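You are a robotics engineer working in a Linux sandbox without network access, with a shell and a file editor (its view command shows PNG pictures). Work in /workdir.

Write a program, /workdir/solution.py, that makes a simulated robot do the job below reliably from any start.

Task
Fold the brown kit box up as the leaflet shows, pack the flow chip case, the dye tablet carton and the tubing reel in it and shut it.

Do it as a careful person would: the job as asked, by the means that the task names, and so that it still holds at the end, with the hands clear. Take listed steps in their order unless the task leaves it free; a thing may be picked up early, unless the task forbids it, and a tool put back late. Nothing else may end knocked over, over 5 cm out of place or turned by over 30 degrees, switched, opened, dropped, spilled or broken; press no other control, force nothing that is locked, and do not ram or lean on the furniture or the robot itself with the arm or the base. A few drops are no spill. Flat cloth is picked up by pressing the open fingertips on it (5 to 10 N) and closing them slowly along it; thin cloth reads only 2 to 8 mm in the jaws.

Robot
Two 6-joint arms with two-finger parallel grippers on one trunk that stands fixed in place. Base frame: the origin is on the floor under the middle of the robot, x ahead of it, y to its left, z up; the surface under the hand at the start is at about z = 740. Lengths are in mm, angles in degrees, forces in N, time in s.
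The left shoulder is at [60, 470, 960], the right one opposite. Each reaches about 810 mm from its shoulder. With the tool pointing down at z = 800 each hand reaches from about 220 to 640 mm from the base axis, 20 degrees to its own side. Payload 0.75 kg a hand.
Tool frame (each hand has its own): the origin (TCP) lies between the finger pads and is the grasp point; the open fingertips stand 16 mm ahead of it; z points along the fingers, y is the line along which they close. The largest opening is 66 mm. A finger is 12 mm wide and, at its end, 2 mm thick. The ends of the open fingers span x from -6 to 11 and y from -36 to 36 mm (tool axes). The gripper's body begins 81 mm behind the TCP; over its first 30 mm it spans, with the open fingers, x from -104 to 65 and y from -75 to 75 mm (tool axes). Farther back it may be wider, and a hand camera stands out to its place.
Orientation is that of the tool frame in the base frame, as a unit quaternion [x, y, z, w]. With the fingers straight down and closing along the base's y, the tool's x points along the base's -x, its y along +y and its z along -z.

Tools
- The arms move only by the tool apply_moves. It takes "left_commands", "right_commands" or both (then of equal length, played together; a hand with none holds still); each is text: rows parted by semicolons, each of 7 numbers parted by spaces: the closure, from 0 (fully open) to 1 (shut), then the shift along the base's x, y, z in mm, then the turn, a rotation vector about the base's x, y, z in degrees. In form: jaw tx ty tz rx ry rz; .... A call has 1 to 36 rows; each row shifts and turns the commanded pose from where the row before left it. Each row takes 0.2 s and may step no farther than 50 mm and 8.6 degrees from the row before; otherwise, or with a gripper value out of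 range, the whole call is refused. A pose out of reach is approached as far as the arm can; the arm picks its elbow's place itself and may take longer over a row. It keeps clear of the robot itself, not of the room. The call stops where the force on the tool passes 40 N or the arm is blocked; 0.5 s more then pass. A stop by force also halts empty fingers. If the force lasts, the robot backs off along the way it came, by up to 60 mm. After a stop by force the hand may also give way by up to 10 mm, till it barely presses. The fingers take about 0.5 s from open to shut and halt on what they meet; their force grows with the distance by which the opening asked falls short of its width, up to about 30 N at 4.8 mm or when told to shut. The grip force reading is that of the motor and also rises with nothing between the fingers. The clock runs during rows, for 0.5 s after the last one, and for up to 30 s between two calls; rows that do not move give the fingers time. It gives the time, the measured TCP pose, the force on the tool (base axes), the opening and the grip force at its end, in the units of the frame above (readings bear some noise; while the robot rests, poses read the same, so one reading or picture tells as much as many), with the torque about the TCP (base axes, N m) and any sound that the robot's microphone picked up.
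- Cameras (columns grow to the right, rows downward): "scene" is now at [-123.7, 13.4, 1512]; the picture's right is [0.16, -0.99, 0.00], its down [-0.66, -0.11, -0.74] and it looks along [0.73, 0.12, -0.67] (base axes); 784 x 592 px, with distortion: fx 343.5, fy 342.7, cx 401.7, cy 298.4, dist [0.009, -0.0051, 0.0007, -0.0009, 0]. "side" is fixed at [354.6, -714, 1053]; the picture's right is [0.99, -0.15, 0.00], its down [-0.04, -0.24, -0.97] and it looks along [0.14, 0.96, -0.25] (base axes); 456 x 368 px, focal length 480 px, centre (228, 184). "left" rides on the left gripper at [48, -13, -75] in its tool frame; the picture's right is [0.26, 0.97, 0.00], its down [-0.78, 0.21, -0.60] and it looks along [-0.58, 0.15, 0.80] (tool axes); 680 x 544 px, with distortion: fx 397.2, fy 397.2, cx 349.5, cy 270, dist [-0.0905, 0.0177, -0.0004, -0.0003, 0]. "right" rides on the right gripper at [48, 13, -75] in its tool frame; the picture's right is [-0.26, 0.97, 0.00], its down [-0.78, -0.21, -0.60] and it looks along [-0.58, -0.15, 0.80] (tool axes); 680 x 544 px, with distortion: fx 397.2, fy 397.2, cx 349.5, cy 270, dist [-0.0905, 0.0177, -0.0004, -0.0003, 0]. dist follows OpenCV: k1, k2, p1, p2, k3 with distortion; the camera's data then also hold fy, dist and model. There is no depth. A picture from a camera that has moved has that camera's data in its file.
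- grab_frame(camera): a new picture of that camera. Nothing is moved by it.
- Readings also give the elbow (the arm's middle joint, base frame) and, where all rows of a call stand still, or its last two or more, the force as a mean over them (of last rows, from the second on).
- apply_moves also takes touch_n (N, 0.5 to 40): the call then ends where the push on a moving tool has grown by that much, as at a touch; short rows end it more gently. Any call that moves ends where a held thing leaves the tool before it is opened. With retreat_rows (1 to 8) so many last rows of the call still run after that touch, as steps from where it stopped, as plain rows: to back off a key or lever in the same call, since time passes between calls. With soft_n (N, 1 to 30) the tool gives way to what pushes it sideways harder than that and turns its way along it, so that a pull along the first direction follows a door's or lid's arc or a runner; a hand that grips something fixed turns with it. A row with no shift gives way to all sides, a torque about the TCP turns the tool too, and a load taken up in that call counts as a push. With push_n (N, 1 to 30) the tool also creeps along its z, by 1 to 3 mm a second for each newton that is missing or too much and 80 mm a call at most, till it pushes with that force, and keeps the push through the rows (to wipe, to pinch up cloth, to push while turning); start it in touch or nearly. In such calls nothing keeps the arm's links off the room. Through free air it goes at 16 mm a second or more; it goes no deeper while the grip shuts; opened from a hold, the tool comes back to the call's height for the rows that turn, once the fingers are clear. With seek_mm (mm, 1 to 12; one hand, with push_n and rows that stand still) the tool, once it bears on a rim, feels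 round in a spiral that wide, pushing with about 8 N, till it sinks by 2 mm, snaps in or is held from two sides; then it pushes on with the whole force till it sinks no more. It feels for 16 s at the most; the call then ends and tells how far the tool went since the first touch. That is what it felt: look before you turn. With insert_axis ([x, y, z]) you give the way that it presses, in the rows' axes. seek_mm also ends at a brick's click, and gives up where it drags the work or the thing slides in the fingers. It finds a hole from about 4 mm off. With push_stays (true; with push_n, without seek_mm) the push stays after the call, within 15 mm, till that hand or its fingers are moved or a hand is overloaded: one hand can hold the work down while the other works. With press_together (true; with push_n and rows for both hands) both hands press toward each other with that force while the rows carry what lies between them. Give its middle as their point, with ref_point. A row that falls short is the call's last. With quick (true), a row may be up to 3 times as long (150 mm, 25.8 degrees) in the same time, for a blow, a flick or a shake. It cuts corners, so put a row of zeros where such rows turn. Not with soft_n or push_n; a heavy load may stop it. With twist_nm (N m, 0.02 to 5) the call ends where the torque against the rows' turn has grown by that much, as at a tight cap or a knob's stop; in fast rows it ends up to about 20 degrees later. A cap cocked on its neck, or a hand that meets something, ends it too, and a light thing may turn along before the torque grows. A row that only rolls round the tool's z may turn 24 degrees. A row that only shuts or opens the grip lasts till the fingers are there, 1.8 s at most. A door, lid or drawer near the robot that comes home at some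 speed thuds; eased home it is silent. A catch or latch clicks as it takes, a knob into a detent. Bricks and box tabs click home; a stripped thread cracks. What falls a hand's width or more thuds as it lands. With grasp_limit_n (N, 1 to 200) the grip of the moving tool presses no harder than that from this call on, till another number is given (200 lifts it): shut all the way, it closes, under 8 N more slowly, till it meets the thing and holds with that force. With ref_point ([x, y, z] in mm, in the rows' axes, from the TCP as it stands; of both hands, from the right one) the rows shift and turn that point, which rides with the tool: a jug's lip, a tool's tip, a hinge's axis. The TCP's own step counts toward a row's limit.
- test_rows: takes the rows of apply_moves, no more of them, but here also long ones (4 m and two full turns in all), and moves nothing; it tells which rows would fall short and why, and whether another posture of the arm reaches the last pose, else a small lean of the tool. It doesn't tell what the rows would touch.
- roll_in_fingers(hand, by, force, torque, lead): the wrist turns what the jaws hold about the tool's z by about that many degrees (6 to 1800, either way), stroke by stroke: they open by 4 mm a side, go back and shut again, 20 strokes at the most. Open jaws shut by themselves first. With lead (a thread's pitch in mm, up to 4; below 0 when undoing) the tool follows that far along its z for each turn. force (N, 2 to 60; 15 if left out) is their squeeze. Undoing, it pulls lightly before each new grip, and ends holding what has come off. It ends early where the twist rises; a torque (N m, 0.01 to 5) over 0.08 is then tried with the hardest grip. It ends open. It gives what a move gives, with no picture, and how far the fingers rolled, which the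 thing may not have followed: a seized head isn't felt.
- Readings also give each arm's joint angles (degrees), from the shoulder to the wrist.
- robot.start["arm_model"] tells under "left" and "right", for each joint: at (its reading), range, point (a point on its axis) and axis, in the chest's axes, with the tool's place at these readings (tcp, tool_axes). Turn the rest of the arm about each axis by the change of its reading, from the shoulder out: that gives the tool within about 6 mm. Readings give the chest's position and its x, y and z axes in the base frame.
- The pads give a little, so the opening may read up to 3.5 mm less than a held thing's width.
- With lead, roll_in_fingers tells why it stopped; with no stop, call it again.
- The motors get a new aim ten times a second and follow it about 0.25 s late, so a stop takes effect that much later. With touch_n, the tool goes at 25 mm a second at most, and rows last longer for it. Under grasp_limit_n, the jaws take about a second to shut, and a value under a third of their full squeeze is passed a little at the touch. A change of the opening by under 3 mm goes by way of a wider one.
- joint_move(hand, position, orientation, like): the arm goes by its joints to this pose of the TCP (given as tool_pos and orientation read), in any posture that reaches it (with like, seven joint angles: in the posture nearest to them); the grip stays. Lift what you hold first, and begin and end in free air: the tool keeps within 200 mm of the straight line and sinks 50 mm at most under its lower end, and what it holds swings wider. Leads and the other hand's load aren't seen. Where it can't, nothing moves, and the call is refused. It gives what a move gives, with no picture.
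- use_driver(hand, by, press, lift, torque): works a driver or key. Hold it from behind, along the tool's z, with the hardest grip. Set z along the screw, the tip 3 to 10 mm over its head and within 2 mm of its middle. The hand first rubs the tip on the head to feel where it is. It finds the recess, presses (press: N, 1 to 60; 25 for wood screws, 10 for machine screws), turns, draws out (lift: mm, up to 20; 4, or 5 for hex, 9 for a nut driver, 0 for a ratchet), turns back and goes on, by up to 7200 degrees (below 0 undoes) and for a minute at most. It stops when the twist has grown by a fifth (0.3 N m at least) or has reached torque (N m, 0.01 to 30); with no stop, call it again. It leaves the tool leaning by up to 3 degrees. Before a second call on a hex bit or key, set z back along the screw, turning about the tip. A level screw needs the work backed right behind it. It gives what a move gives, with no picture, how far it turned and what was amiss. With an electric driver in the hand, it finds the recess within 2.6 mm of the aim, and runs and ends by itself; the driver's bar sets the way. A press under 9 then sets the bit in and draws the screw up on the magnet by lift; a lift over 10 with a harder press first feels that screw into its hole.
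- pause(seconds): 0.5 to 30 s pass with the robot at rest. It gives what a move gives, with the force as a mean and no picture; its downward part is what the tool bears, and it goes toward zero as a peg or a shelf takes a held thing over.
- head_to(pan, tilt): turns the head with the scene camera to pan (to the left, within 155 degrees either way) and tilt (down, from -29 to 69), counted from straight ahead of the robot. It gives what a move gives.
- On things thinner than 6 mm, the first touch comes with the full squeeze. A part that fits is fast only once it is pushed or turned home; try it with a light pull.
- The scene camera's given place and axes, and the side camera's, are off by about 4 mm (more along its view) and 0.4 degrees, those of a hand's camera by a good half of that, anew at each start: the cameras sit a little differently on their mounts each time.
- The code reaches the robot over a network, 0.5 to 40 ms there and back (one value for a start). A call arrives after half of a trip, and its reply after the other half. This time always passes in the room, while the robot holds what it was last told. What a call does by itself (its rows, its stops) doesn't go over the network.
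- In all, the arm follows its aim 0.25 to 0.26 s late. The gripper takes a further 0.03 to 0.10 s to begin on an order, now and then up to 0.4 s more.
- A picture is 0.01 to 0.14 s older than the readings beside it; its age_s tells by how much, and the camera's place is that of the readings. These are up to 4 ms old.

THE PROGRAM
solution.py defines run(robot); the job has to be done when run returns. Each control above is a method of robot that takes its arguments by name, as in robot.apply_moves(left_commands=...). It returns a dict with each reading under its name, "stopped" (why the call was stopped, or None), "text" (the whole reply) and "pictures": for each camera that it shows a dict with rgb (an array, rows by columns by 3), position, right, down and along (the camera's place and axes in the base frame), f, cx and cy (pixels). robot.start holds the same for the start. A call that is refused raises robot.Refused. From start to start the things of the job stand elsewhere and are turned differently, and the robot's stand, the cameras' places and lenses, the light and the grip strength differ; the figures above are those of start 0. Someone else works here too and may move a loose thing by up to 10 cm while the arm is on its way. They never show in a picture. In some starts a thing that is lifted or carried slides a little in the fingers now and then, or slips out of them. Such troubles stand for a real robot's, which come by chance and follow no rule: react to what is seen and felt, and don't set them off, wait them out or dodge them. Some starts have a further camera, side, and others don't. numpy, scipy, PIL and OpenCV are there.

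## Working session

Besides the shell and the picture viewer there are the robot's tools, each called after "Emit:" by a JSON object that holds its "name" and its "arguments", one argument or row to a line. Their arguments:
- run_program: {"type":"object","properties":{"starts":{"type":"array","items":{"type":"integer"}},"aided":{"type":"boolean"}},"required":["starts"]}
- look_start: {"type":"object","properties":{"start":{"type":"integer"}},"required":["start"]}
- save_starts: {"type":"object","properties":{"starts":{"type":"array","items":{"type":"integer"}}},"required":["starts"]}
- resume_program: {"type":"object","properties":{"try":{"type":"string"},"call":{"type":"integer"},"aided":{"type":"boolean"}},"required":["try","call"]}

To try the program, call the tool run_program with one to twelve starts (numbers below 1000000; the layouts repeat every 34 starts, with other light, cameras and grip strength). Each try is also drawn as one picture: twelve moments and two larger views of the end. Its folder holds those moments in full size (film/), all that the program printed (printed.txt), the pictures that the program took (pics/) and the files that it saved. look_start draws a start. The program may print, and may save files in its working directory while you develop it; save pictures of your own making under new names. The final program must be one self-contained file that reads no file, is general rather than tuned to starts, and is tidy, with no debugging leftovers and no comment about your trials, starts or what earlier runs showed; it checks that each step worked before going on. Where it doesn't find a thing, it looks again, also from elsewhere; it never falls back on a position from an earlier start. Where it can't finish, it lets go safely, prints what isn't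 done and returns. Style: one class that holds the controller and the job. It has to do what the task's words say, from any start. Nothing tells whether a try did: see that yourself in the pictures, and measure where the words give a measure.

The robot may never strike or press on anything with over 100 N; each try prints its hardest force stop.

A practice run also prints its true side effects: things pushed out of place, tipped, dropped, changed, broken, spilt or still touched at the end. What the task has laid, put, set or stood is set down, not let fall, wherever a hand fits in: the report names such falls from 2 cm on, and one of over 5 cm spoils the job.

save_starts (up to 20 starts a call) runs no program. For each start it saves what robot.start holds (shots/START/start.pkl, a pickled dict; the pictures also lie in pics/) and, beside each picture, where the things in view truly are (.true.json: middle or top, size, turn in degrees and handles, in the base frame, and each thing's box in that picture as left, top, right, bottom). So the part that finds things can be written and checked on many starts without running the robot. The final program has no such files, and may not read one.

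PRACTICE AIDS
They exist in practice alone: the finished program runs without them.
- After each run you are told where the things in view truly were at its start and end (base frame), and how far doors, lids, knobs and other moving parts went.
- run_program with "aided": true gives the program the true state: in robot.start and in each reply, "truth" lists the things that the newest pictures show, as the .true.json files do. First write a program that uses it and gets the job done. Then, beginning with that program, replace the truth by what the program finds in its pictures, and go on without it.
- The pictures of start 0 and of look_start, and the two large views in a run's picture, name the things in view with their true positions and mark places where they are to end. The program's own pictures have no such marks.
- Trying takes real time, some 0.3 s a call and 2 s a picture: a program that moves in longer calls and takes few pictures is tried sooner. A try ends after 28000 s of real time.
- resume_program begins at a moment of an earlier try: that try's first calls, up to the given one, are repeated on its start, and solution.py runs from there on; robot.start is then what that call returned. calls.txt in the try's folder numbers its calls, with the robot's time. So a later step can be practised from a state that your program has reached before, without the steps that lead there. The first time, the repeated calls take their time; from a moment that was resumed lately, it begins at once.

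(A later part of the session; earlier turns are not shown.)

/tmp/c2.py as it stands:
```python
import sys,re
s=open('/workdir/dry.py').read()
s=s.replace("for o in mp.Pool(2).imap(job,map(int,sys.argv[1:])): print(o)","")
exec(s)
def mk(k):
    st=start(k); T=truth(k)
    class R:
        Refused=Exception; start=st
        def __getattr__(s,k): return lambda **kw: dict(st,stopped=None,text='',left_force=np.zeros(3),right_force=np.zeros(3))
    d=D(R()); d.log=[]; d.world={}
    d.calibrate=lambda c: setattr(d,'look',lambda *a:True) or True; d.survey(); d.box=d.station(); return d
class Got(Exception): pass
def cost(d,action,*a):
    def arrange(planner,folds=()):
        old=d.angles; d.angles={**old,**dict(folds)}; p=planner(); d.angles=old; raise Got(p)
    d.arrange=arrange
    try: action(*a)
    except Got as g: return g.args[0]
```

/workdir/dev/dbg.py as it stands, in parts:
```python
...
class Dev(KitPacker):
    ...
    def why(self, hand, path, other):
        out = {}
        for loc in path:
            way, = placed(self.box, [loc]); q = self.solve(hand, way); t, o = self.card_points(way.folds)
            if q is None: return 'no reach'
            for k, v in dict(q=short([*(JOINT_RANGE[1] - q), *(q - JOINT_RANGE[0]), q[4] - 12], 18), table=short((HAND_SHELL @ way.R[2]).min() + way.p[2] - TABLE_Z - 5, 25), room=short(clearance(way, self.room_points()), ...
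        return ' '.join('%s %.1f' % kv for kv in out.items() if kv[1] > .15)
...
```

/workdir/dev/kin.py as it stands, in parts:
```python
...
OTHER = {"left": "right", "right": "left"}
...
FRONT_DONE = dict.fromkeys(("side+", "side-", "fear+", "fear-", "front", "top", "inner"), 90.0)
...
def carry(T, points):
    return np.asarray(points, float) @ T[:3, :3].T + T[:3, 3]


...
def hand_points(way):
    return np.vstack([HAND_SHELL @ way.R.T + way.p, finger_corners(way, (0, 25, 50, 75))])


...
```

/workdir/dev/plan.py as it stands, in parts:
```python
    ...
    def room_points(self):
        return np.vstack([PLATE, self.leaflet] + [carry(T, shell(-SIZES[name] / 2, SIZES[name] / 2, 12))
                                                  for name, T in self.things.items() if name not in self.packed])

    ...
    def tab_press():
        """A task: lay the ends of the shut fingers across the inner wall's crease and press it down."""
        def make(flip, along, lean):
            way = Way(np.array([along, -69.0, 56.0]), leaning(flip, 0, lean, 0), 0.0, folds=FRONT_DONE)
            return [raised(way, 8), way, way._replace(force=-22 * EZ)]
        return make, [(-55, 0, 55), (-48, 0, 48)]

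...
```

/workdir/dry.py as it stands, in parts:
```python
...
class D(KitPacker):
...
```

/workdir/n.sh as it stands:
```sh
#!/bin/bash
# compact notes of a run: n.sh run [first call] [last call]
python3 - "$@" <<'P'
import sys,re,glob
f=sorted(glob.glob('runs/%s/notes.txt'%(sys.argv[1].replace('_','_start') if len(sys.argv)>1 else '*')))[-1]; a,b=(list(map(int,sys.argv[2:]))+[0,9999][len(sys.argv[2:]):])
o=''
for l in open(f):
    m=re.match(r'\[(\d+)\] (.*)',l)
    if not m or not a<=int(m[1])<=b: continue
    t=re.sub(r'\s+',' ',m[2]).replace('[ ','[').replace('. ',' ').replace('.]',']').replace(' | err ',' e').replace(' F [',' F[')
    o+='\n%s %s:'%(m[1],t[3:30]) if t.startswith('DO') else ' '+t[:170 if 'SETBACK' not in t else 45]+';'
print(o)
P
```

```bash
cd /workdir && cat dev/vis.py
```

```text
    # ------------------------------------------------------------------ cameras

    def look(self, name):
        """A new picture, with its camera's calibrated pose as T."""
        cam = dict(self.call("grab_frame", camera=name)["pictures"][name], name=name)
        U, _, V = np.linalg.svd(np.column_stack([cam["right"], cam["down"], cam["along"]]))
        cam["given"] = pose(U @ V, cam["position"])
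        cam.setdefault("fy", cam["f"])
        cam["dist"] = np.asarray(cam.get("dist", np.zeros(5)), float)
        if name in HANDS:
            cam["angles"] = self.read_angles(name)
            cam["given"] = inverse(self.read_pose(name)) @ cam["given"]
        cam["T"] = self.camera_pose(cam, self.offset, self.stand, self.mount)
        return self.prepare(cam)

    def prepare(self, cam):
        """Add the mask of what is not the black robot, the colours with the table's as 1, and their warmth."""
        smooth = cv2.GaussianBlur(cam["rgb"].astype(np.float32), (0, 0), 0.8) + 1
        light = smooth.max(-1)
        if cam["name"] not in self.grey:
            seen = self.sample(smooth, project(cam, TOP_VIEW[40:140, 60:-60])).reshape(-1, 3)
            seen = seen[seen.max(1) > 0.6 * np.percentile(seen[seen.any(1)], 90)]
            seen = seen[np.argsort(seen[:, 0] / seen[:, 2])]
            self.grey[cam["name"]] = np.median(seen[:len(seen) // 3], 0)
        cam["colour"] = smooth / self.grey[cam["name"]]
        red, _, blue = cam["colour"].transpose(2, 0, 1)
        cam["warmth"], cam["brown"] = red - blue, (red - blue) / (red + blue)
        bright = (light > 0.55 * self.grey[cam["name"]].max()).astype(np.uint8)
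        bright = cv2.morphologyEx(bright, cv2.MORPH_CLOSE, np.ones((9, 9)))
        cam["free"] = cv2.erode(bright, np.ones((7, 7)), borderValue=0)
        return cam

    @staticmethod
    def camera_pose(cam, offset, stand, mount):
        name = cam["name"]
        carrier = stand[name] @ arm_frames(name, cam["angles"] + offset[name])[-1] if name in HANDS else np.eye(4)
        return nudged(carrier @ cam["given"], mount.get(name, np.zeros(6)))

    @staticmethod
    def sample(image, pixels):
        pixels = pixels.astype(np.float32)
        return cv2.remap(image, pixels[..., 0], pixels[..., 1], cv2.INTER_LINEAR, borderValue=0)

    def find_blank(self, cam):
        """Look for the flat blank all over the table."""
        pixels = project(cam, TOP_VIEW)
        likeness = np.where(self.sample(cam["brown"], pixels) > 0.17, 1, -1) * self.sample(cam["free"], pixels)
        self.box, cover = best_place(likeness, OUTLINE, range(0, 360, 2))
        return cover > 0.4

    def find_room(self, cam):
        """Find the table's outline and the leaflet that stands on it."""
        pixels = project(cam, TOP_VIEW)
        brown, light, free = (self.sample(image, pixels) for image in (cam["brown"], cam["colour"][..., 1], cam["free"]))
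        blank = within(footprint(self.box), TOP_VIEW.reshape(-1, 3)).reshape(brown.shape)
        bare = (np.abs(cv2.blur(brown, (3, 3))) < 0.025) & (np.abs(light - 1) < 0.25)
        parts = cv2.connectedComponents(cv2.morphologyEx(np.uint8(bare), cv2.MORPH_OPEN, np.ones((7, 7))))[1]
        top = np.isin(parts, parts[(blank > -60) & (parts > 0)])
        hull = cv2.convexHull(np.argwhere(top))[:, 0]
        self.table = TOP_VIEW[hull[:, 0], hull[:, 1]]
        paper = cv2.fillConvexPoly(np.zeros(top.shape), hull[:, ::-1], 1) * (brown > 0.03) * (blank < -10)
        foot = np.array([(0, -0.5), (0, 0.5), (8 * CELL, 0.5), (8 * CELL, -0.5)]) * [1, LEAFLET_WIDTH]
        T, cover = best_place(paper * np.roll(bare, 8, 0) - bare, foot, range(-50, 51, 2))
        board = shell((0, -LEAFLET_WIDTH / 2 - 15, 0), (1, LEAFLET_WIDTH / 2 + 15, LEAFLET_HEIGHT), 20)
        board = board[board[:, 0] == 0]
        self.leaflet = carry(T, board + LEAFLET_LEAN * board[:, 2:] * EX) if cover > 0.12 else NOWHERE
        return T, cover

    def find_thing(self, cam, name):
        """How well a thing's colour and its white label fill its outline, and the frame of its middle, or None."""
        hue, saturation, value = cv2.split(cv2.cvtColor(cam["colour"], cv2.COLOR_RGB2HSV))
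        size, corners = SIZES[name], corners_of(name)
        disc, z = size[0] == size[1], self.box[2, 3] + size[2] / 2
        coloured = (np.abs(wrap(hue - HUES[name])) < (8 if disc else 16)) & (saturation > (0.42 if disc else 0.25)) & (value > 0.25)
        lid = self.box @ panel_frame("lid", self.angles)
        if carry(inverse(lid), cam["T"][:3, 3])[2] < 0:  # the print on the lid's outside has the case's colours
            coloured &= cv2.fillPoly(np.ones(hue.shape), [np.int32(project(cam, carry(lid, RIMS["lid"])))], 0) > 0
        _, _, stats, middles = cv2.connectedComponentsWithStats(cv2.morphologyEx(np.uint8(coloured), cv2.MORPH_CLOSE, np.ones((3, 3))))
        best = (0.5, None)
        for k in np.argsort(-stats[1:, 4])[:4] + 1:
            x, y, _ = place = on_level(cam, middles[k], z + 5)[0]
            scale = cam["f"] / np.linalg.norm(place - cam["T"][:3, 3])
            if stats[k, 4] < 120 * scale ** 2 or within(self.table, [place])[0] < -120:
                continue
            low = np.maximum(middles[k] - 90 * scale, 0).astype(int)
            crop = np.s_[low[1]:int(middles[k, 1] + 90 * scale), low[0]:int(middles[k, 0] + 90 * scale)]
            pale = cam["colour"][crop].min(-1)
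            neutral = np.abs(cam["brown"][crop]) < 0.08
            table, label = np.percentile(np.append(pale[neutral & (pale > 0.6)], 1), (45, 98.5))
            white = neutral & (pale > max(1.07 * table, 0.55 * table + 0.45 * label))
            likeness = np.float32(coloured[crop] | white & (not disc))
            likeness = cv2.morphologyEx(likeness, cv2.MORPH_CLOSE, np.ones([2 * int(3 * scale) + 5] * 2))
            likeness = (1.5 * likeness - 0.5 + coloured[crop]) * np.maximum(cam["free"][crop], likeness)

            def cover(at):
                pixels = project(cam, carry(flat(at[0], at[1], z, at[2]), corners[1::2] if disc else corners)) - low
                hull = cv2.convexHull(np.int32(16 * pixels))
                stencil = cv2.fillConvexPoly(np.zeros(likeness.shape, np.uint8), hull, 255, cv2.LINE_AA, 4)
                return (stencil * likeness).sum() / cv2.contourArea(hull)

            starts = itertools.product(x + np.arange(-24, 25, 8), y + np.arange(-24, 25, 8), [0] if disc else range(0, 180, 15))
            (x, y, yaw), score = climb(cover, max(starts, key=cover), np.diag([4, 4, 8 * (not disc)]), 5)
            best = max(best, (score, flat(x, y, z, yaw)), key=lambda found: found[0])
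        return best

    def outline_matches(self, cam, box, reach):
        """Points of the flat blank's outline, the card edges found near them and the normals, in pixels."""
        points, outward = [], []
        for a, b in zip(OUTLINE, np.roll(OUTLINE, -1, 0)):
            d = unit(b - a)
            for t in np.arange(3, np.linalg.norm(b - a) - 2.9, 4):
                points.append([*(a + d * t), CARD])
                outward.append([d[1], -d[0], 0])
        points, outward = np.array(points), np.array(outward)
        at = project(cam, carry(box, points))
        tangent = project(cam, carry(box, points + np.cross(EZ, outward))) - at
        normal = tangent[:, ::-1] * [-1, 1] / (np.linalg.norm(tangent, axis=1, keepdims=True) + 1e-9)
        shifts = np.arange(-reach - 2, reach + 2.01, 0.5)
        line = at[:, None] + shifts[:, None] * normal[:, None]
        warmth, free = self.sample(cam["warmth"], line), self.sample(cam["free"], line)
        drop = (warmth[:, :-4] - warmth[:, 4:]) * free[:, 2:-2]
        k = drop[:, 1:-1].argmax(1) + 1
        a, b, c = (drop[np.arange(len(k)), k + i] for i in (-1, 0, 1))
        shift = shifts[k + 2] + 0.25 * (a - c) / np.minimum(a - 2 * b + c, -1e-6)
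        good = (b > 0.075) & (a <= b) & (c <= b) & (a > 0) & (c > 0)
        return points[good], (at + shift[:, None] * normal)[good], normal[good]

    def fit_camera(self, cam, reaches):
        """Move the camera till the blank's outline fits; gives the matches that then agree."""
        for reach in reaches:
            points, found, normal = self.outline_matches(cam, self.box, reach)
            if len(points) < 40:
                return None

            def misses(x):
                return ((project({**cam, "T": nudged(cam["T"], x)}, carry(self.box, points)) - found) * normal).sum(1)

            x = least_squares(lambda x: np.append(misses(x), x * 0.15), np.zeros(6), loss="cauchy",
                              f_scale=reach / 6, max_nfev=20).x
            agree = np.abs(misses(x)) < 0.6
            cam = {**cam, "T": nudged(cam["T"], x)}
        return (points[agree], found[agree], normal[agree]) if agree.mean() > 0.75 and agree.sum() > 70 else None

    def adjust(self, views, errors, box):
        """Fit the arms' and cameras' errors and the blank's place, counted from box, to the views of the blank."""

        def split(x):
            stand = {h: pose(from_rotvec([*e[3:], 0]), SHOULDER[h] + e[:3]) @ pose(p=-SHOULDER[h])
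                     for h, e in zip(HANDS, x[12:22].reshape(2, 5))}
            return (dict(zip(HANDS, x[:12].reshape(2, 6))), stand,
                    dict(zip(HANDS + ("scene",), x[22:40].reshape(3, 6))), nudged(box, [*x[40:43], 0, 0, x[43]]))

        def misses(x):
            offset, stand, mount, blank = split(x)
            parts = [x / ERROR_SPREAD]
            for cam, (points, found, normal) in views:
                T = self.camera_pose(cam, offset, stand, mount)
                parts.append(((project({**cam, "T": T}, carry(blank, points)) - found) * normal).sum(1) / 1.5)
            return np.concatenate(parts)

        fit = least_squares(misses, errors, method="lm", max_nfev=6 * len(errors))
        self.offset, self.stand, self.mount, self.box = split(fit.x)
        for hand in HANDS:
            T = self.tip(hand, self.posture[hand] - self.trim[hand])
            self.aim[hand] = Way(T[:3, 3], T[:3, :3])
        self.residual = 1.5 * np.sqrt(np.mean(fit.fun[len(errors):] ** 2))
        return fit.x

    def viewpoint(self, hand, target, R, distance):
        """The waypoint from which the hand's camera has the target just beyond the fingertips."""
        eye, gaze = R @ ([48, -13 * SIDE[hand], -75] - TIP), R @ unit([-0.42, 0.11 * SIDE[hand], 0.9])
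        return Way(target - distance * gaze - eye, R)

    def next_viewpoint(self, hand, taken, rng):
        """A viewpoint over the blank, within easy reach, that is most unlike the postures taken."""
        best, score = self.aim[hand], -1
        for _ in range(120):
            R = from_rotvec([*rng.uniform(-32, 32, 2), 0]) @ turn(EZ, rng.uniform(-180, 180)) @ DOWN
            target = carry(self.box, [0, rng.uniform(-40, 130), 0])
            view = self.viewpoint(hand, target, R, rng.uniform(230, 320))
            p, q = view.p, self.solve(hand, view)
            body = p - 120 * R[:, 2]
            if (q is None or q[2] < 30 or q[4] < 25 or p[2] < TABLE_Z + 70 or unit(target - p)[2] > -0.72
                    or not 270 < body[0] < self.box[0, 3] + 70 or p[0] < 250 or SIDE[hand] * body[1] < -120
                    or min(clearance(view, self.leaflet)) < 40):
                continue
            novelty = min([np.linalg.norm((q - t) * [1, 1.5, 1.5, 1, 1, 0.5]) for t in taken] + [-abs(q[5]) + 400])
            if novelty > score and self.plan({hand: [view]}, 45):
                best, score = view, novelty
        return best

    def calibrate(self, scene):
        """Look at the flat blank from several postures to learn where the fingers truly are.

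        False if too little of it was seen, or if it has been moved meanwhile."""
        views = [(scene, self.fit_camera(scene, (8, 4, 2)))]
        if views[0][1] is None:
            return False
        rng, errors, box = np.random.default_rng(0), 0 * ERROR_SPREAD, self.box
        for hand in HANDS:
            taken = []
            while len(taken) < 12 and sum(cam["name"] == hand for cam, _ in views) < 7:
                self.reach(hand, [self.next_viewpoint(hand, taken, rng)], 50)
                taken.append(self.posture[hand])
                cam = self.look(hand)
                matches = self.fit_camera(cam, (45, 30, 15, 8, 4, 3))
                if matches:
                    views.append((cam, matches))
                    errors = self.adjust(views, errors, box)
            self.park(hand)
            before = self.box
            seen = self.track([self.look("scene")]) and sum(cam["name"] == hand for cam, _ in views) > 3
            if not seen or np.abs(difference(before, self.box) * [1, 1, 0, 0, 0, 3]).max() > 3:
                return False
            self.box = before
        return True

    def card_view(self, cam, margin):
        """The part of a picture round the box, with maps of card (1) against table (-1) and of the edges on the card."""
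        points = self.card_points({})[1][::4]
        pixels = project(cam, carry(self.box, np.vstack([points + margin * way for way in (EX, -EX, EY, -EY, EZ)])))
        low, high = np.clip([pixels.min(0), pixels.max(0)], [[0], [9]], [[500], [999]]).astype(int)
        crop = np.s_[low[1]:high[1], low[0]:high[0]]
        brown = cam["brown"][crop]
        near = cv2.dilate(np.uint8(brown > 0.15), np.ones((7, 7)))
        known = (cam["free"][crop] | near) & cv2.erode(np.uint8(brown > -0.12), np.ones((9, 9)))
        for way in [self.aim[hand] for hand in HANDS if hand != cam["name"]]:
            for part in [shell(*corners, 999) @ way.R.T + way.p for corners in HAND] + [finger_corners(way, (0, 60, FINGER))]:
                cv2.fillConvexPoly(known, cv2.convexHull(np.int32(project(cam, part) - low)), 0)
        dy, dx = np.gradient(np.log(cam["colour"][crop][..., 2]))
        edges = cv2.GaussianBlur(np.dstack([dy * dy, -2 * dx * dy, dx * dx]) / (dx * dx + dy * dy + 0.0016)[..., None], (0, 0), 1)
        weight = np.float32(known) * (4 if cam["name"] == "scene" else 1)
        return dict(cam, cx=cam["cx"] - low[0], cy=cam["cy"] - low[1], weight=weight,
                    card=np.clip((brown - 0.11) / 0.08, -1, 1) * weight,
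                    edges=5 * (edges - np.float32([0.25, 0, 0.25])) * (near * weight)[..., None])

    def agreement(self, views, box, angles):
        """How much card the box covers in these views, how well its visible cut edges lie on edges, and its area."""
        frames = box @ np.array([panel_frame(name, angles) for name in PANELS])
        slabs = SLABS @ frames.transpose(0, 2, 1)
        ends = CUT_EDGES[:, 1:].reshape(-1, 2, 4) @ frames[CUT_EDGES[:, 0].astype(int)].transpose(0, 2, 1)
        unfolded = np.linalg.inv(frames)[:, :3] + np.outer([MAP_ORIGIN, MAP_ORIGIN, -CARD / 2], [0, 0, 0, 1])
        middles, total = unfolded @ ends[:, 0].T, np.zeros(3)
        for cam in views:
            stencil = np.zeros(cam["card"].shape, np.uint8)
            for corners in np.int32(16 * project(cam, slabs[..., :3])):
                cv2.fillConvexPoly(stencil, cv2.convexHull(corners), 1, shift=4)
            eye = unfolded @ cam["T"][:, 3]
            share = eye[:, 2:] / (eye[:, 2:] - middles[:, 2] + 1e-9)
            panel, edge = np.nonzero((share > 0) & (share < 0.994))
            crossing = eye[panel] + share[panel, edge, None] * (middles[panel, :, edge] - eye[panel])
            u, v, _ = np.clip(crossing, 0, 511).astype(int).T
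            pixels = project(cam, np.delete(ends, edge[PANEL_MAPS[panel, v, u] > 0], 0)[..., :3])
            x, y = (pixels[:, 1] - pixels[:, 0]).T
            along = np.column_stack([x * x, x * y, y * y]) / (np.hypot(x, y)[:, None] + 1e-9)
            card, area = (cv2.countNonZero(stencil) * cv2.mean(cam[layer], stencil)[0] for layer in ("card", "weight"))
            total += card, np.sum(along * self.sample(cam["edges"], pixels[None, :, 0])), area
        return total

    def track(self, pictures, *names):
        """Fit the box's place and the angles of its creases to pictures; the named creases may stand at any angle.

        False if the box is not to be made out in them."""
        locked = FRONT_DONE if self.angles["front"] > 80 else ()
        bent = [name for name in PANELS if (self.angles[name] > 20 or name == "lid") and name not in (*names, *locked)]
        free = [*names] + bent * (len(pictures) == len(CAMERAS))
        expected = np.array([*self.box[:2, 3], heading(self.box)] + [self.angles[name] for name in free])
        moves = np.diag([4.0, 4.0, 2.0] + [6.0] * len(free))
        trades = [moves[k] * a - moves[k + 1] * b for k in range(3, 2 + len(names)) for a, b in ((1, 1.25), (0.5, 2))]

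        def state(x):
            return flat(x[0], x[1], self.box[2, 3], x[2]), {**self.angles, **dict(zip(free, x[3:]))}

        def score(x):
            named, others = np.split(((x - expected)[3:] / 4) ** 2, [len(names)])
            doubt = 35 * np.log1p(named).sum() + 15 * others.sum() + 50 * np.sum((x[3:] - np.clip(x[3:], -2, 110)) ** 2)
            return self.agreement(views, *state(x))[:2].sum() - doubt

        views = [self.card_view(pictures[0], 130)]
        x = climb(score, expected, 4 * moves[:3], 3)[0]
        places = [x] + [expected] * int(np.abs(x - expected).max() > 4)
        views = [self.card_view(cam, 20 + 45 * bool(names) + np.abs(x - expected)[:3] @ [1, 1, 4]) for cam in pictures]
        scan = itertools.product(range(0, 111, 10 if names[1:] else 4), repeat=len(names[:2]))
        x = max(places + [np.r_[x[:3], angles, x[3 + len(angles):]] for angles in scan for x in places], key=score)
        if names[2:]:
            x = max([x] + [np.r_[x[:5], angle, x[6:]] for angle in range(0, 111, 10)], key=score)
        found = state(climb(score, x, np.vstack([moves, *trades]), 4)[0])
        card, _, area = self.agreement(views, *found)
        self.score = card / max(area, 1)
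        if card > 0.6 * area:
            self.box, self.angles = found
            self.angles.update(FRONT_DONE if self.angles["front"] > 80 else {})
        return card > 0.6 * area
```

```bash
cd /workdir && cat dry.py; cat > /tmp/c4.py <<'E'
exec(open('/tmp/c2.py').read())
def f(k):
    d=mk(k); out='%d %s leaf %d'%(k,d.box[:2,3].round(),d.leaflet[:,0].min())
    d.angles.update({'side+':83,'side-':83,'fear+':89,'fear-':89,'front':45,'lid':18}); p=cost(d,d.roll_over); d.angles.update(FRONT_DONE)
    out+=' roll %.1f %s'%(p.cost,np.round(p.values))
    oth=carry(d.box,hand_points(p.path[-1]))
    mkp,_=d.tab_press()
    for flip in (1,-1):
      for along,lean in ((0,0),(30,30),(30,-30),(45,45),(45,-45),(-30,30),(-30,-30)):
        path=mkp(flip,along,lean)
        out+='\n %d %d %d: %.1f %s'%(flip,along,lean,d.cost(OTHER[p.hand],path,d.room_points(),oth),d.why(OTHER[p.hand],path,oth))
    return out
for o in mp.Pool(2).imap(f,map(int,sys.argv[1:])): print(o)
E
OMP_NUM_THREADS=1 python3 /tmp/c4.py 9 7
```

```text
# dry run of the whole job against an ideal robot: dry.py starts... (V=1 for all notes)
import sys,pickle,os,time,io,re,numpy as np,multiprocessing as mp
sys.path.insert(0,'/workdir/dev'); from util import truth,start
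os.makedirs('/tmp/dry',exist_ok=True)
src=''.join(open('dev/'+f+'.py').read() for f in ('kin','ctl','vis','plan','job','main')); os.chdir('/tmp/dry'); exec(compile(src,'src','exec'))
class D(KitPacker):
    score=0
    def read_angles(s,h): return s.posture[h]-s.trim[h] if h in s.trim else KitPacker.read_angles(s,h)
    learn_lag=say=check_grip=lambda *a,**k:None
    track=lambda *a:True
    def look(s,n): return KitPacker.look(s,n)
    def note(s,*a): s.log.append(a)
    def find_things(s,*a): s.things=dict(s.world)
    def find_thing(s,c,n): return 1,s.world[n]
    def sliding(s,hold,source,goal):
        for n,T in s.world.items():
            if T is source: s.world[n]=goal; s.slid=1
        return super().sliding(hold,source,goal)
    def move_thing(s,n,goal=None):
        s.slid=0; super().move_thing(n,goal)
        if not s.slid: s.packed.add(n) if goal is None else s.world.update({n:goal})
    def attempt(s,action,*a):
        k=len(s.log); lid=s.angles['lid']; super().attempt(action,*a)
        if any(l[0]=='SETBACK' for l in s.log[k:]): return
        n=a[0] if a and isinstance(a[0],str) else ''
        s.angles.update({'cock_lid':{'lid':34},'start_side':{n:35,'lid':lid*.63},'fold_side':{n:83},'fold_ear':{n:92},'raise_front':{'front':48,'top':10,'inner':8},'roll_over':FRONT_DONE,
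          'raise_back':{'back':50,'lid':26},'lead_panel':{n:49} if n!='flap' else {n:45,'back':0,'lid':17},'fold_on_lid':{n:68 if n=='flap' else 92,'lid':8},'shut':{'lid':92,'back':89,'flap':86}}.get(action.__name__,{}))
def job(k):
    st=start(k); T=truth(k)
    class R:
        Refused=Exception; start=st
        def __getattr__(s,k): return lambda **kw: dict(st,stopped=None,text='',left_force=np.zeros(3),right_force=np.zeros(3))
    d=D(R()); d.log=[]; t=time.process_time(); sys.stdout=io.StringIO()
    d.world={n:flat(*T[n]['centre'],T[n]['yaw']) for n in SIZES}
    try:
        d.calibrate=lambda c: setattr(d,'look',lambda *a:True) or True; d.survey()
        d.make_room()
        if not os.environ.get('ROOM'): d.fold_tray(); d.fold_lid()
        else: d.angles.update(FRONT_DONE,**{'bear+':92,'bear-':92,'wing+':92,'wing-':92,'flap':68,'back':50,'lid':26})
        d.pack()
        if not os.environ.get('ROOM'): d.attempt(d.shut)
    except Exception as e:
        import traceback; d.log.append(('EXC',repr(e)[:120],[(f.name,f.lineno) for f in traceback.extract_tb(e.__traceback__)][:0:-1][:3]))
    out='%d (%.0fs):'%(k,time.process_time()-t); do=''
    for l in d.log:
        if l[0]=='DO': do=l[1][:6]+':'+''.join(x[:5] for x in l[2:3] if isinstance(x,str)); out+=' mv' if l[-1] is True else ''
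        elif l[0] in('plan','slide','carry','travel'):
            c=[x for x in l if isinstance(x,float)][0]
            if c>.9 or os.environ.get('V') or l[0]=='slide' and 'move' in do: out+=' %s%s=%.1f'%(do,'' if l[0] in('plan','carry') else '/'+l[0],c)
        elif l[0]=="seen": pass
        elif l[0]=='shift': out+=' %s<%.1f %d,%d,%d>'%(do,l[1],*l[2])
        elif l[0]=='station': out+=' @%d,%d,%d'%(*l[1],l[2]%360)
        else: out+=' [%s %s]'%(do,' '.join(map(str,l))[:200 if l[0]=='EXC' else 30])
    return out[:int(os.environ.get('W',400))]
for o in mp.Pool(2).imap(job,map(int,sys.argv[1:])): print(o)multiprocessing.pool.RemoteTraceback: 
"""
Traceback (most recent call last):
  File "/tmp/c4.py", line 11, in f
    out+='\n %d %d %d: %.1f %s'%(flip,along,lean,d.cost(OTHER[p.hand],path,d.room_points(),oth),d.why(OTHER[p.hand],path,oth))
                                                                                                ^^^^^
AttributeError: 'D' object has no attribute 'why'. Did you mean: 'way'?
"""

The above exception was the direct cause of the following exception:

Traceback (most recent call last):
  File "/tmp/c4.py", line 13, in <module>
    for o in mp.Pool(2).imap(f,map(int,sys.argv[1:])): print(o)
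             ~~~~~~~~~~~~~~~^^^^^^^^^^^^^^^^^^^^^^^^^
AttributeError: 'D' object has no attribute 'why'
```

```bash
cd /workdir && cat >> /tmp/c2.py <<'E'
_s=open('/workdir/dev/dbg.py').read(); _a=_s.index('    def why'); _b=_s.index('    def state')
import textwrap; exec(textwrap.dedent(_s[_a:_b])); D.why=why
E
cp /tmp/c2.py c2.py; OMP_NUM_THREADS=1 python3 /tmp/c4.py 9 7
```

```text
9 [420.  60.] leaf 692 roll 0.2 [-1. 39. 21.  7.]
 1 0 0: inf no reach
 1 30 30: inf no reach
 1 30 -30: inf no reach
 1 45 45: inf no reach
 1 45 -45: inf no reach
 1 -30 30: inf no reach
 1 -30 -30: inf no reach
 -1 0 0: inf no reach
 -1 30 30: inf no reach
 -1 30 -30: inf no reach
 -1 45 45: inf no reach
 -1 45 -45: inf no reach
 -1 -30 30: inf no reach
 -1 -30 -30: inf no reach
7 [390. -60.] leaf 632 roll 0.2 [ 1. 38. 20. 15.]
 1 0 0: inf no reach
 1 30 30: inf no reach
 1 30 -30: inf no reach
 1 45 45: inf no reach
 1 45 -45: inf no reach
 1 -30 30: inf no reach
 1 -30 -30: inf no reach
 -1 0 0: inf no reach
 -1 30 30: inf no reach
 -1 30 -30: inf no reach
 -1 45 45: inf no reach
 -1 45 -45: inf no reach
 -1 -30 30: inf no reach
 -1 -30 -30: inf no reach
```

```bash
cd /workdir && ls runs | tail -20; for r in 050_3 050_4 050_9 050_11; do echo "== $r"; ./n.sh $r | grep -E "fold_side|roll_over|fold_ear fear|raise_front" | cut -c1-900; done
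```

```text
048_start13
048_start19
048_start5
048_start7
049_start1
049_start10
049_start11
049_start12
049_start3
049_start4
049_start6
049_start9
050_start11
050_start3
050_start4
050_start9
051_start9
052_start9
053_start9
054_start9
== 050_3
179 fold_side side- 146: plan left 0.18 [1 16 0 33 39]; peak back=0 bear-=-10 fear-=-10 side-=139 e[-2 0 2] F[-3 -1 8] o 40; => fear-=-1 side-=82;
241 fold_side side+ 146: plan right 0.28 [-1 24 9 25 34]; ERR [-0 -3 0]; peak bear+=-22 fear+=-22 side+=144 e[1 1 -1] F[7 7 9] o 36; => bear+=-9 fear+=-9 side+=85; ERR [0 1 0] flap+8 fear++9 bear++9;
279 fold_ear fear+ 150: plan left 0.12 [1 39 27 -12 25]; peak fear+=150 e[1 -1 -1] F[-2 1 -1] o 0; => fear+=88; ERR [0 1 0] flap+7 bear++9;
310 fold_ear fear- 150: shift 1.03 [-28 -35 0] 0.20; slide left 0.07 [1 0 -150 0 0 0]; => box=[394 21 742 -177 0] lid=14; ERR [0 0 0] bear++9; plan left 0.45 [1 40 30 -14 -45]; peak fear-=154 e[-2 -1 1] F[2 -3 2] o 0; => fear-=91; ERR [1 1 0] bear++9;
354 raise_front: plan left 0.09 [-1 0 20 0 42]; slipped 15.00; slipped 15.00; pried e[-1 0 -1] F[-2 1 -1] o 42; up front=89 inner=6 top=9 e[-1 1 1] F[2 -3 1] o 42; => front=44 inner=1 top=3; ERR [0 -0 0] bear++8;
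403 roll_over: plan left 0.72 [-1 4 20 6]; 100 fear+=103 fear-=100 front=92 inner=10 top=55 e[1 -2 4] F[5 -5 19] o 31; SETBACK a move ended early: stopped in row 2 ; => box=[398 17 741 -178 0] fear+=88 fear-=91 front=51 top=28; ERR [1 0 0] inner+23 top-28 bear++8;
436 roll_over: plan left 0.70 [1 2 20 8]; 100 fear+=97 fear-=100 front=85 inner=20 top=70 e[1 0 1] F[3 0 10] o 31; squeezed fear+=90 fear-=90 front=89 inner=64 side+=90 side-=90 top=96 e[2 6 -1] F[-3 7 0] o 23; out inner=109 top=68 e[2 -6 -3] F[2 -2 4] o 12; heard: click, click; in inner=100 top=81 e[1 7 5] F[5 -6 9] o 13; => ; ERR [0 0 0] bear++8;
== 050_4
182 fold_side side+ 146: plan right 0.25 [-1 -8 0 -32 38]; peak back=0 bear+=-9 fear+=-9 side+=139 e[3 0 2] F[5 0 6] o 39; => fear+=-1 side+=82;
253 fold_side side- 146: plan left 0.34 [1 -25 7 -26 48]; ERR [-2 -3 -0]; peak bear-=-23 fear-=-23 side-=144 e[0 2 0] F[-8 7 9] o 50; => bear-=-10 fear-=-10 side-=86; ERR [-2 0 -0] fear-+10 bear-+10;
288 fold_ear fear+ 150: plan right 0.72 [-1 38 23 3 -13]; peak box=[408 -56 741 3 0] fear+=150 side+=85 e[3 -1 0] F[-2 -1 1] o 0; => fear+=88 side+=82; ERR [-1 -0 -0] fear-+10 bear-+10;
321 fold_ear fear- 150: plan right 0.42 [1 44 32 6 32]; peak fear-=152 e[-1 0 0] F[2 0 0] o 0; => fear-=89; ERR [-1 -1 -0] bear-+10;
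354 raise_front: plan right 0.14 [1 0 20 0 42]; slipped 20.00; slipped 15.00; slipped 10.00; pried box=[409 -59 741 3 0] e[-1 2 1] F[0 0 -2] o 42; up front=89 inner=6 top=7 e[1 -3 2] F[-1 -3 0] o 42; => front=43 inner=1 top=1; ERR [-1 -0 -0] bear-+10;
401 roll_over: plan right 0.73 [1 0 21 3]; 100 fear+=104 fear-=104 front=92 inner=9 side-=82 top=57 e[-2 -1 4] F[-3 -2 17] o 31; SETBACK a move ended early: stopped in row 2 ; => box=[412 -2 742 4 0] fear-=89 front=52 inner=2 lid=18 top=32; ERR [-1 -1 -0] inner+26 top-29 bear-+9; MOVED; station [390 -60] 0.00;
448 roll_over: plan right 0.70 [1 0 20 0]; 100 fear+=99 fear-=99 front=91 inner=10 top=62 e[-2 0 3] F[-6 -1 14] o 32; squeezed fear+=90 fear-=90 inner=98 side+=88 side-=88 top=74 e[1 3 2] F[2 3 0] o 15; out inner=118 top=58 e[1 -5 -1] F[2 1 1] o 12; in box=[398 -50 744 0 2] inner=108 top=73 e[1 8 8] F[-4 -4 8] o 12; out box=[398 -50 741 0 0] inner=119 top=57 e[1 -5 -2] F[3 2 -2] o 12; in box=[398 -50 744 0 2] inner=111 top=69 e[2 8 8] F[-5 -4 8] o 12; out box=[398 -50 741 0 0] inner=119 top=56 e[1 -5 -3] F[3 3 0] o 12; in box=[398 -50 744 0 2] inner=113 top=67 e[1 8 8] F[-3 -2 8] o 12; out box=[398 -50 741 0 0] inner=119 top=56 e[1 -5 -3] F[2 3 -1] o 12; in box=[398 -50 744 0 2] inner=113 top=67 e[2 8 8] F[-5 -5 9] o 12; => fear+=87 fear-=87 front=52 inner=71 side+=83 side-=86 top=41; ERR [1 -1 0] top+16 inner-20 bear-+9;
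500 roll_over: plan right 0.74 [1 30 20 0]; 100 box=[398 -49 741 0 0] fear+=93 inner=53 top=61 e[3 -4 6] F[-9 -10 21] o 31; SETBACK a move ended early: stopped in row 2 ; => box=[407 -42 742 5 0] fear+=88 flap=1 inner=68 top=44; ERR [0 -0 -0] inner-17 bear-+9;
530 roll_over: plan right 0.72 [1 -1 20 -0]; 100 fear+=96 inner=40 top=72 e[0 -5 6] F[-12 -11 24] o 31; SETBACK a move ended early: stopped in row 2 ; => box=[410 -32 742 6 0] fear+=87 inner=51 top=48; ERR [0 -0 -0] bear-+9;
556 roll_over: plan right 0.71 [-1 -16 17 -1]; 100 fear+=91 front=70 inner=54 top=51 e[2 -3 2] F[-3 -2 8] o 31; SETBACK a move ended early: stopped in row 2 ; => box=[410 -5 742 6 0] front=53 inner=51 side-=83 top=48; ERR [0 1 -0] bear-+9; EXC RuntimeError('the front panel does not stay folded') [('fold', 1558), ('fold_tray', 1619)];
== 050_9
180 fold_side side- 146: plan left 0.20 [1 23 0 30 40]; peak bear-=-4 fear-=-4 side-=136 e[-4 0 3] F[-6 1 3] o 42; => fear-=-1 side-=81;
251 fold_side side+ 146: plan right 0.14 [-1 18 21 23 38]; peak bear+=-15 fear+=-15 side+=142 e[3 -1 0] F[7 6 7] o 40; => fear+=-1 side+=84;
288 fold_ear fear+ 150: plan left 0.72 [1 43 23 -15 -40]; peak bear+=-1 fear+=151 e[0 0 0] F[-2 1 -1] o 0; => fear+=89;
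321 fold_ear fear- 150: shift 1.74 [-28 -70 0] 0.25; slide left 0.08 [1 0 -150 0 0 0]; => box=[404 35 742 177 0] lid=19; plan left 0.59 [-1 45 33 -0 34]; peak fear-=149 side-=85 e[-1 0 0] F[2 -2 0] o 0; => fear-=88 side-=81;
365 raise_front: plan left 0.10 [-1 0 20 0 42]; slipped 15.00; pried box=[404 38 741 177 0] e[0 1 -1] F[-2 1 -2] o 43; up fear-=90 front=90 inner=6 top=7 e[-2 0 1] F[2 -3 0] o 43; => fear-=88 front=44 inner=1 top=1;
407 roll_over: plan left 0.72 [-1 2 20 5]; 100 fear+=106 fear-=107 front=92 inner=10 top=61 e[0 0 4] F[3 -1 16] o 32; SETBACK a move ended early: stopped in row 2 ; => box=[407 36 742 176 0] fear+=89 fear-=88 front=52 inner=1 top=32; ERR [1 0 0] inner+29 top-30;
440 roll_over: plan left 0.74 [-1 -10 20 8]; 100 fear+=104 fear-=100 front=92 inner=6 top=54 e[1 -6 4] F[14 -9 21] o 31; SETBACK a move ended early: stopped in row 2 ; => box=[416 29 742 174 0] fear+=89 fear-=88 front=52 inner=1 top=34; ERR [1 1 -0] inner+29 top-30;
470 roll_over: plan left 0.69 [1 10 17 16]; 100 fear+=102 fear-=100 front=92 inner=8 top=56 e[1 -4 4] F[11 -7 20] o 30; SETBACK a move ended early: stopped in row 2 ; => box=[425 23 742 172 0] fear+=89 fear-=88 front=52 inner=2 top=34; ERR [0 1 -0] inner+27 top-30;
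500 roll_over: plan left 0.68 [1 -6 16 20]; 100 fear+=103 fear-=100 front=92 inner=8 top=55 e[0 -6 4] F[12 -7 18] o 30; SETBACK a move ended early: stopped in row 2 ; => box=[437 15 741 168 0] fear+=89 front=52 inner=2 top=34; ERR [-0 1 -0] inner+25 top-29;
531 roll_over: plan left 0.70 [-1 20 20 11]; 100 fear+=103 front=92 inner=8 top=56 e[0 -4 4] F[11 -7 19] o 30; SETBACK a move ended early: stopped in row 2 ; => box=[442 8 741 167 0] fear+=89 front=52 inner=3 top=34; ERR [1 1 0] inner+26 top-29; EXC RuntimeError('the front panel does not stay folded') [('fold', 1558), ('fold_tray', 1619)];
== 050_11
166 fold_side side- 146: plan left 0.27 [1 6 6 34 40]; SETBACK a move ended early: out of reach; => back=0 box=[376 57 742 -178 0] lid=25;
176 fold_side side- 146: plan left 0.14 [-1 25 3 36 39]; peak bear-=-9 fear-=-9 side-=139 e[-3 1 3] F[-5 1 5] o 41; => fear-=-1 side-=82;
246 fold_side side+ 146: plan left 0.42 [-1 -16 0 -40 40]; peak bear+=-20 fear+=-20 side+=143 e[0 -1 1] F[7 -3 9] o 42; => bear+=-8 fear+=-8 side+=85; ERR [1 0 0] fear++8 bear++8;
285 fold_ear fear+ 150: plan left 0.14 [1 40 33 -11 21]; peak box=[398 58 741 -178 0] fear+=152 e[0 0 0] F[-2 -1 1] o 0; => fear+=89; ERR [1 -0 0] bear++7;
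318 fold_ear fear- 150: plan left 0.75 [1 43 26 1 -51]; peak fear-=150 side-=85 e[-2 -1 0] F[2 -2 0] o 0; => fear-=88; ERR [1 -1 0] bear++7;
351 raise_front: plan left 0.12 [-1 0 20 0 42]; slipped 5.00; pried box=[395 59 741 -177 0] e[0 1 -2] F[-2 2 -1] o 42; up front=90 inner=6 top=7 e[-1 1 1] F[2 -2 1] o 43; => front=44 inner=1 top=1; ERR [-0 -1 -0] bear++7;
392 roll_over: plan left 0.71 [-1 0 20 0]; 100 fear+=109 fear-=104 front=92 inner=10 side-=82 top=59 e[0 0 2] F[1 -1 13] o 31; SETBACK a move ended early: stopped in row 2 ; => box=[398 55 741 -178 0] fear+=89 fear-=88 front=52 inner=1 lid=18 top=32; ERR [1 -1 0] inner+28 top-31 bear++7;
425 roll_over: plan left 0.69 [-1 0 20 0]; 100 fear+=102 fear-=100 front=92 top=59 e[1 -6 1] F[8 -8 16] o 29; SETBACK a move ended early: stopped in row 2 ; => box=[406 49 741 180 0] fear+=89 fear-=88 front=52 top=32; ERR [-0 -1 0] inner+27 top-31 bear++7;
455 roll_over: plan left 0.71 [-1 0 20 0]; 100 fear+=101 fear-=100 front=92 top=59 e[1 -5 1] F[9 -8 15] o 30; SETBACK a move ended early: stopped in row 2 ; => box=[415 41 742 177 0] fear+=89 fear-=88 front=52 top=33; ERR [0 -1 0] inner+30 top-29 bear++7;
486 roll_over: plan left 0.70 [1 9 18 15]; 100 fear+=100 fear-=100 front=91 inner=4 top=61 e[0 -5 1] F[7 -5 13] o 31; SETBACK a move ended early: stopped in row 2 ; => box=[427 35 742 174 0] fear+=89 fear-=88 front=52 inner=1 top=34; ERR [1 -2 0] inner+30 top-32 bear++7;
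520 roll_over: plan left 0.72 [-1 -4 19 8]; 100 fear+=101 fear-=100 front=91 inner=4 top=62 e[2 -3 2] F[7 -4 14] o 31; SETBACK a move ended early: stopped in row 2 ; => box=[438 29 742 170 0] fear+=89 fear-=88 front=52 top=36; ERR [-0 1 -0] inner+28 top-31 bear++7; EXC RuntimeError('the front panel does not stay folded') [('fold', 1558), ('fold_tray', 1619)];
```

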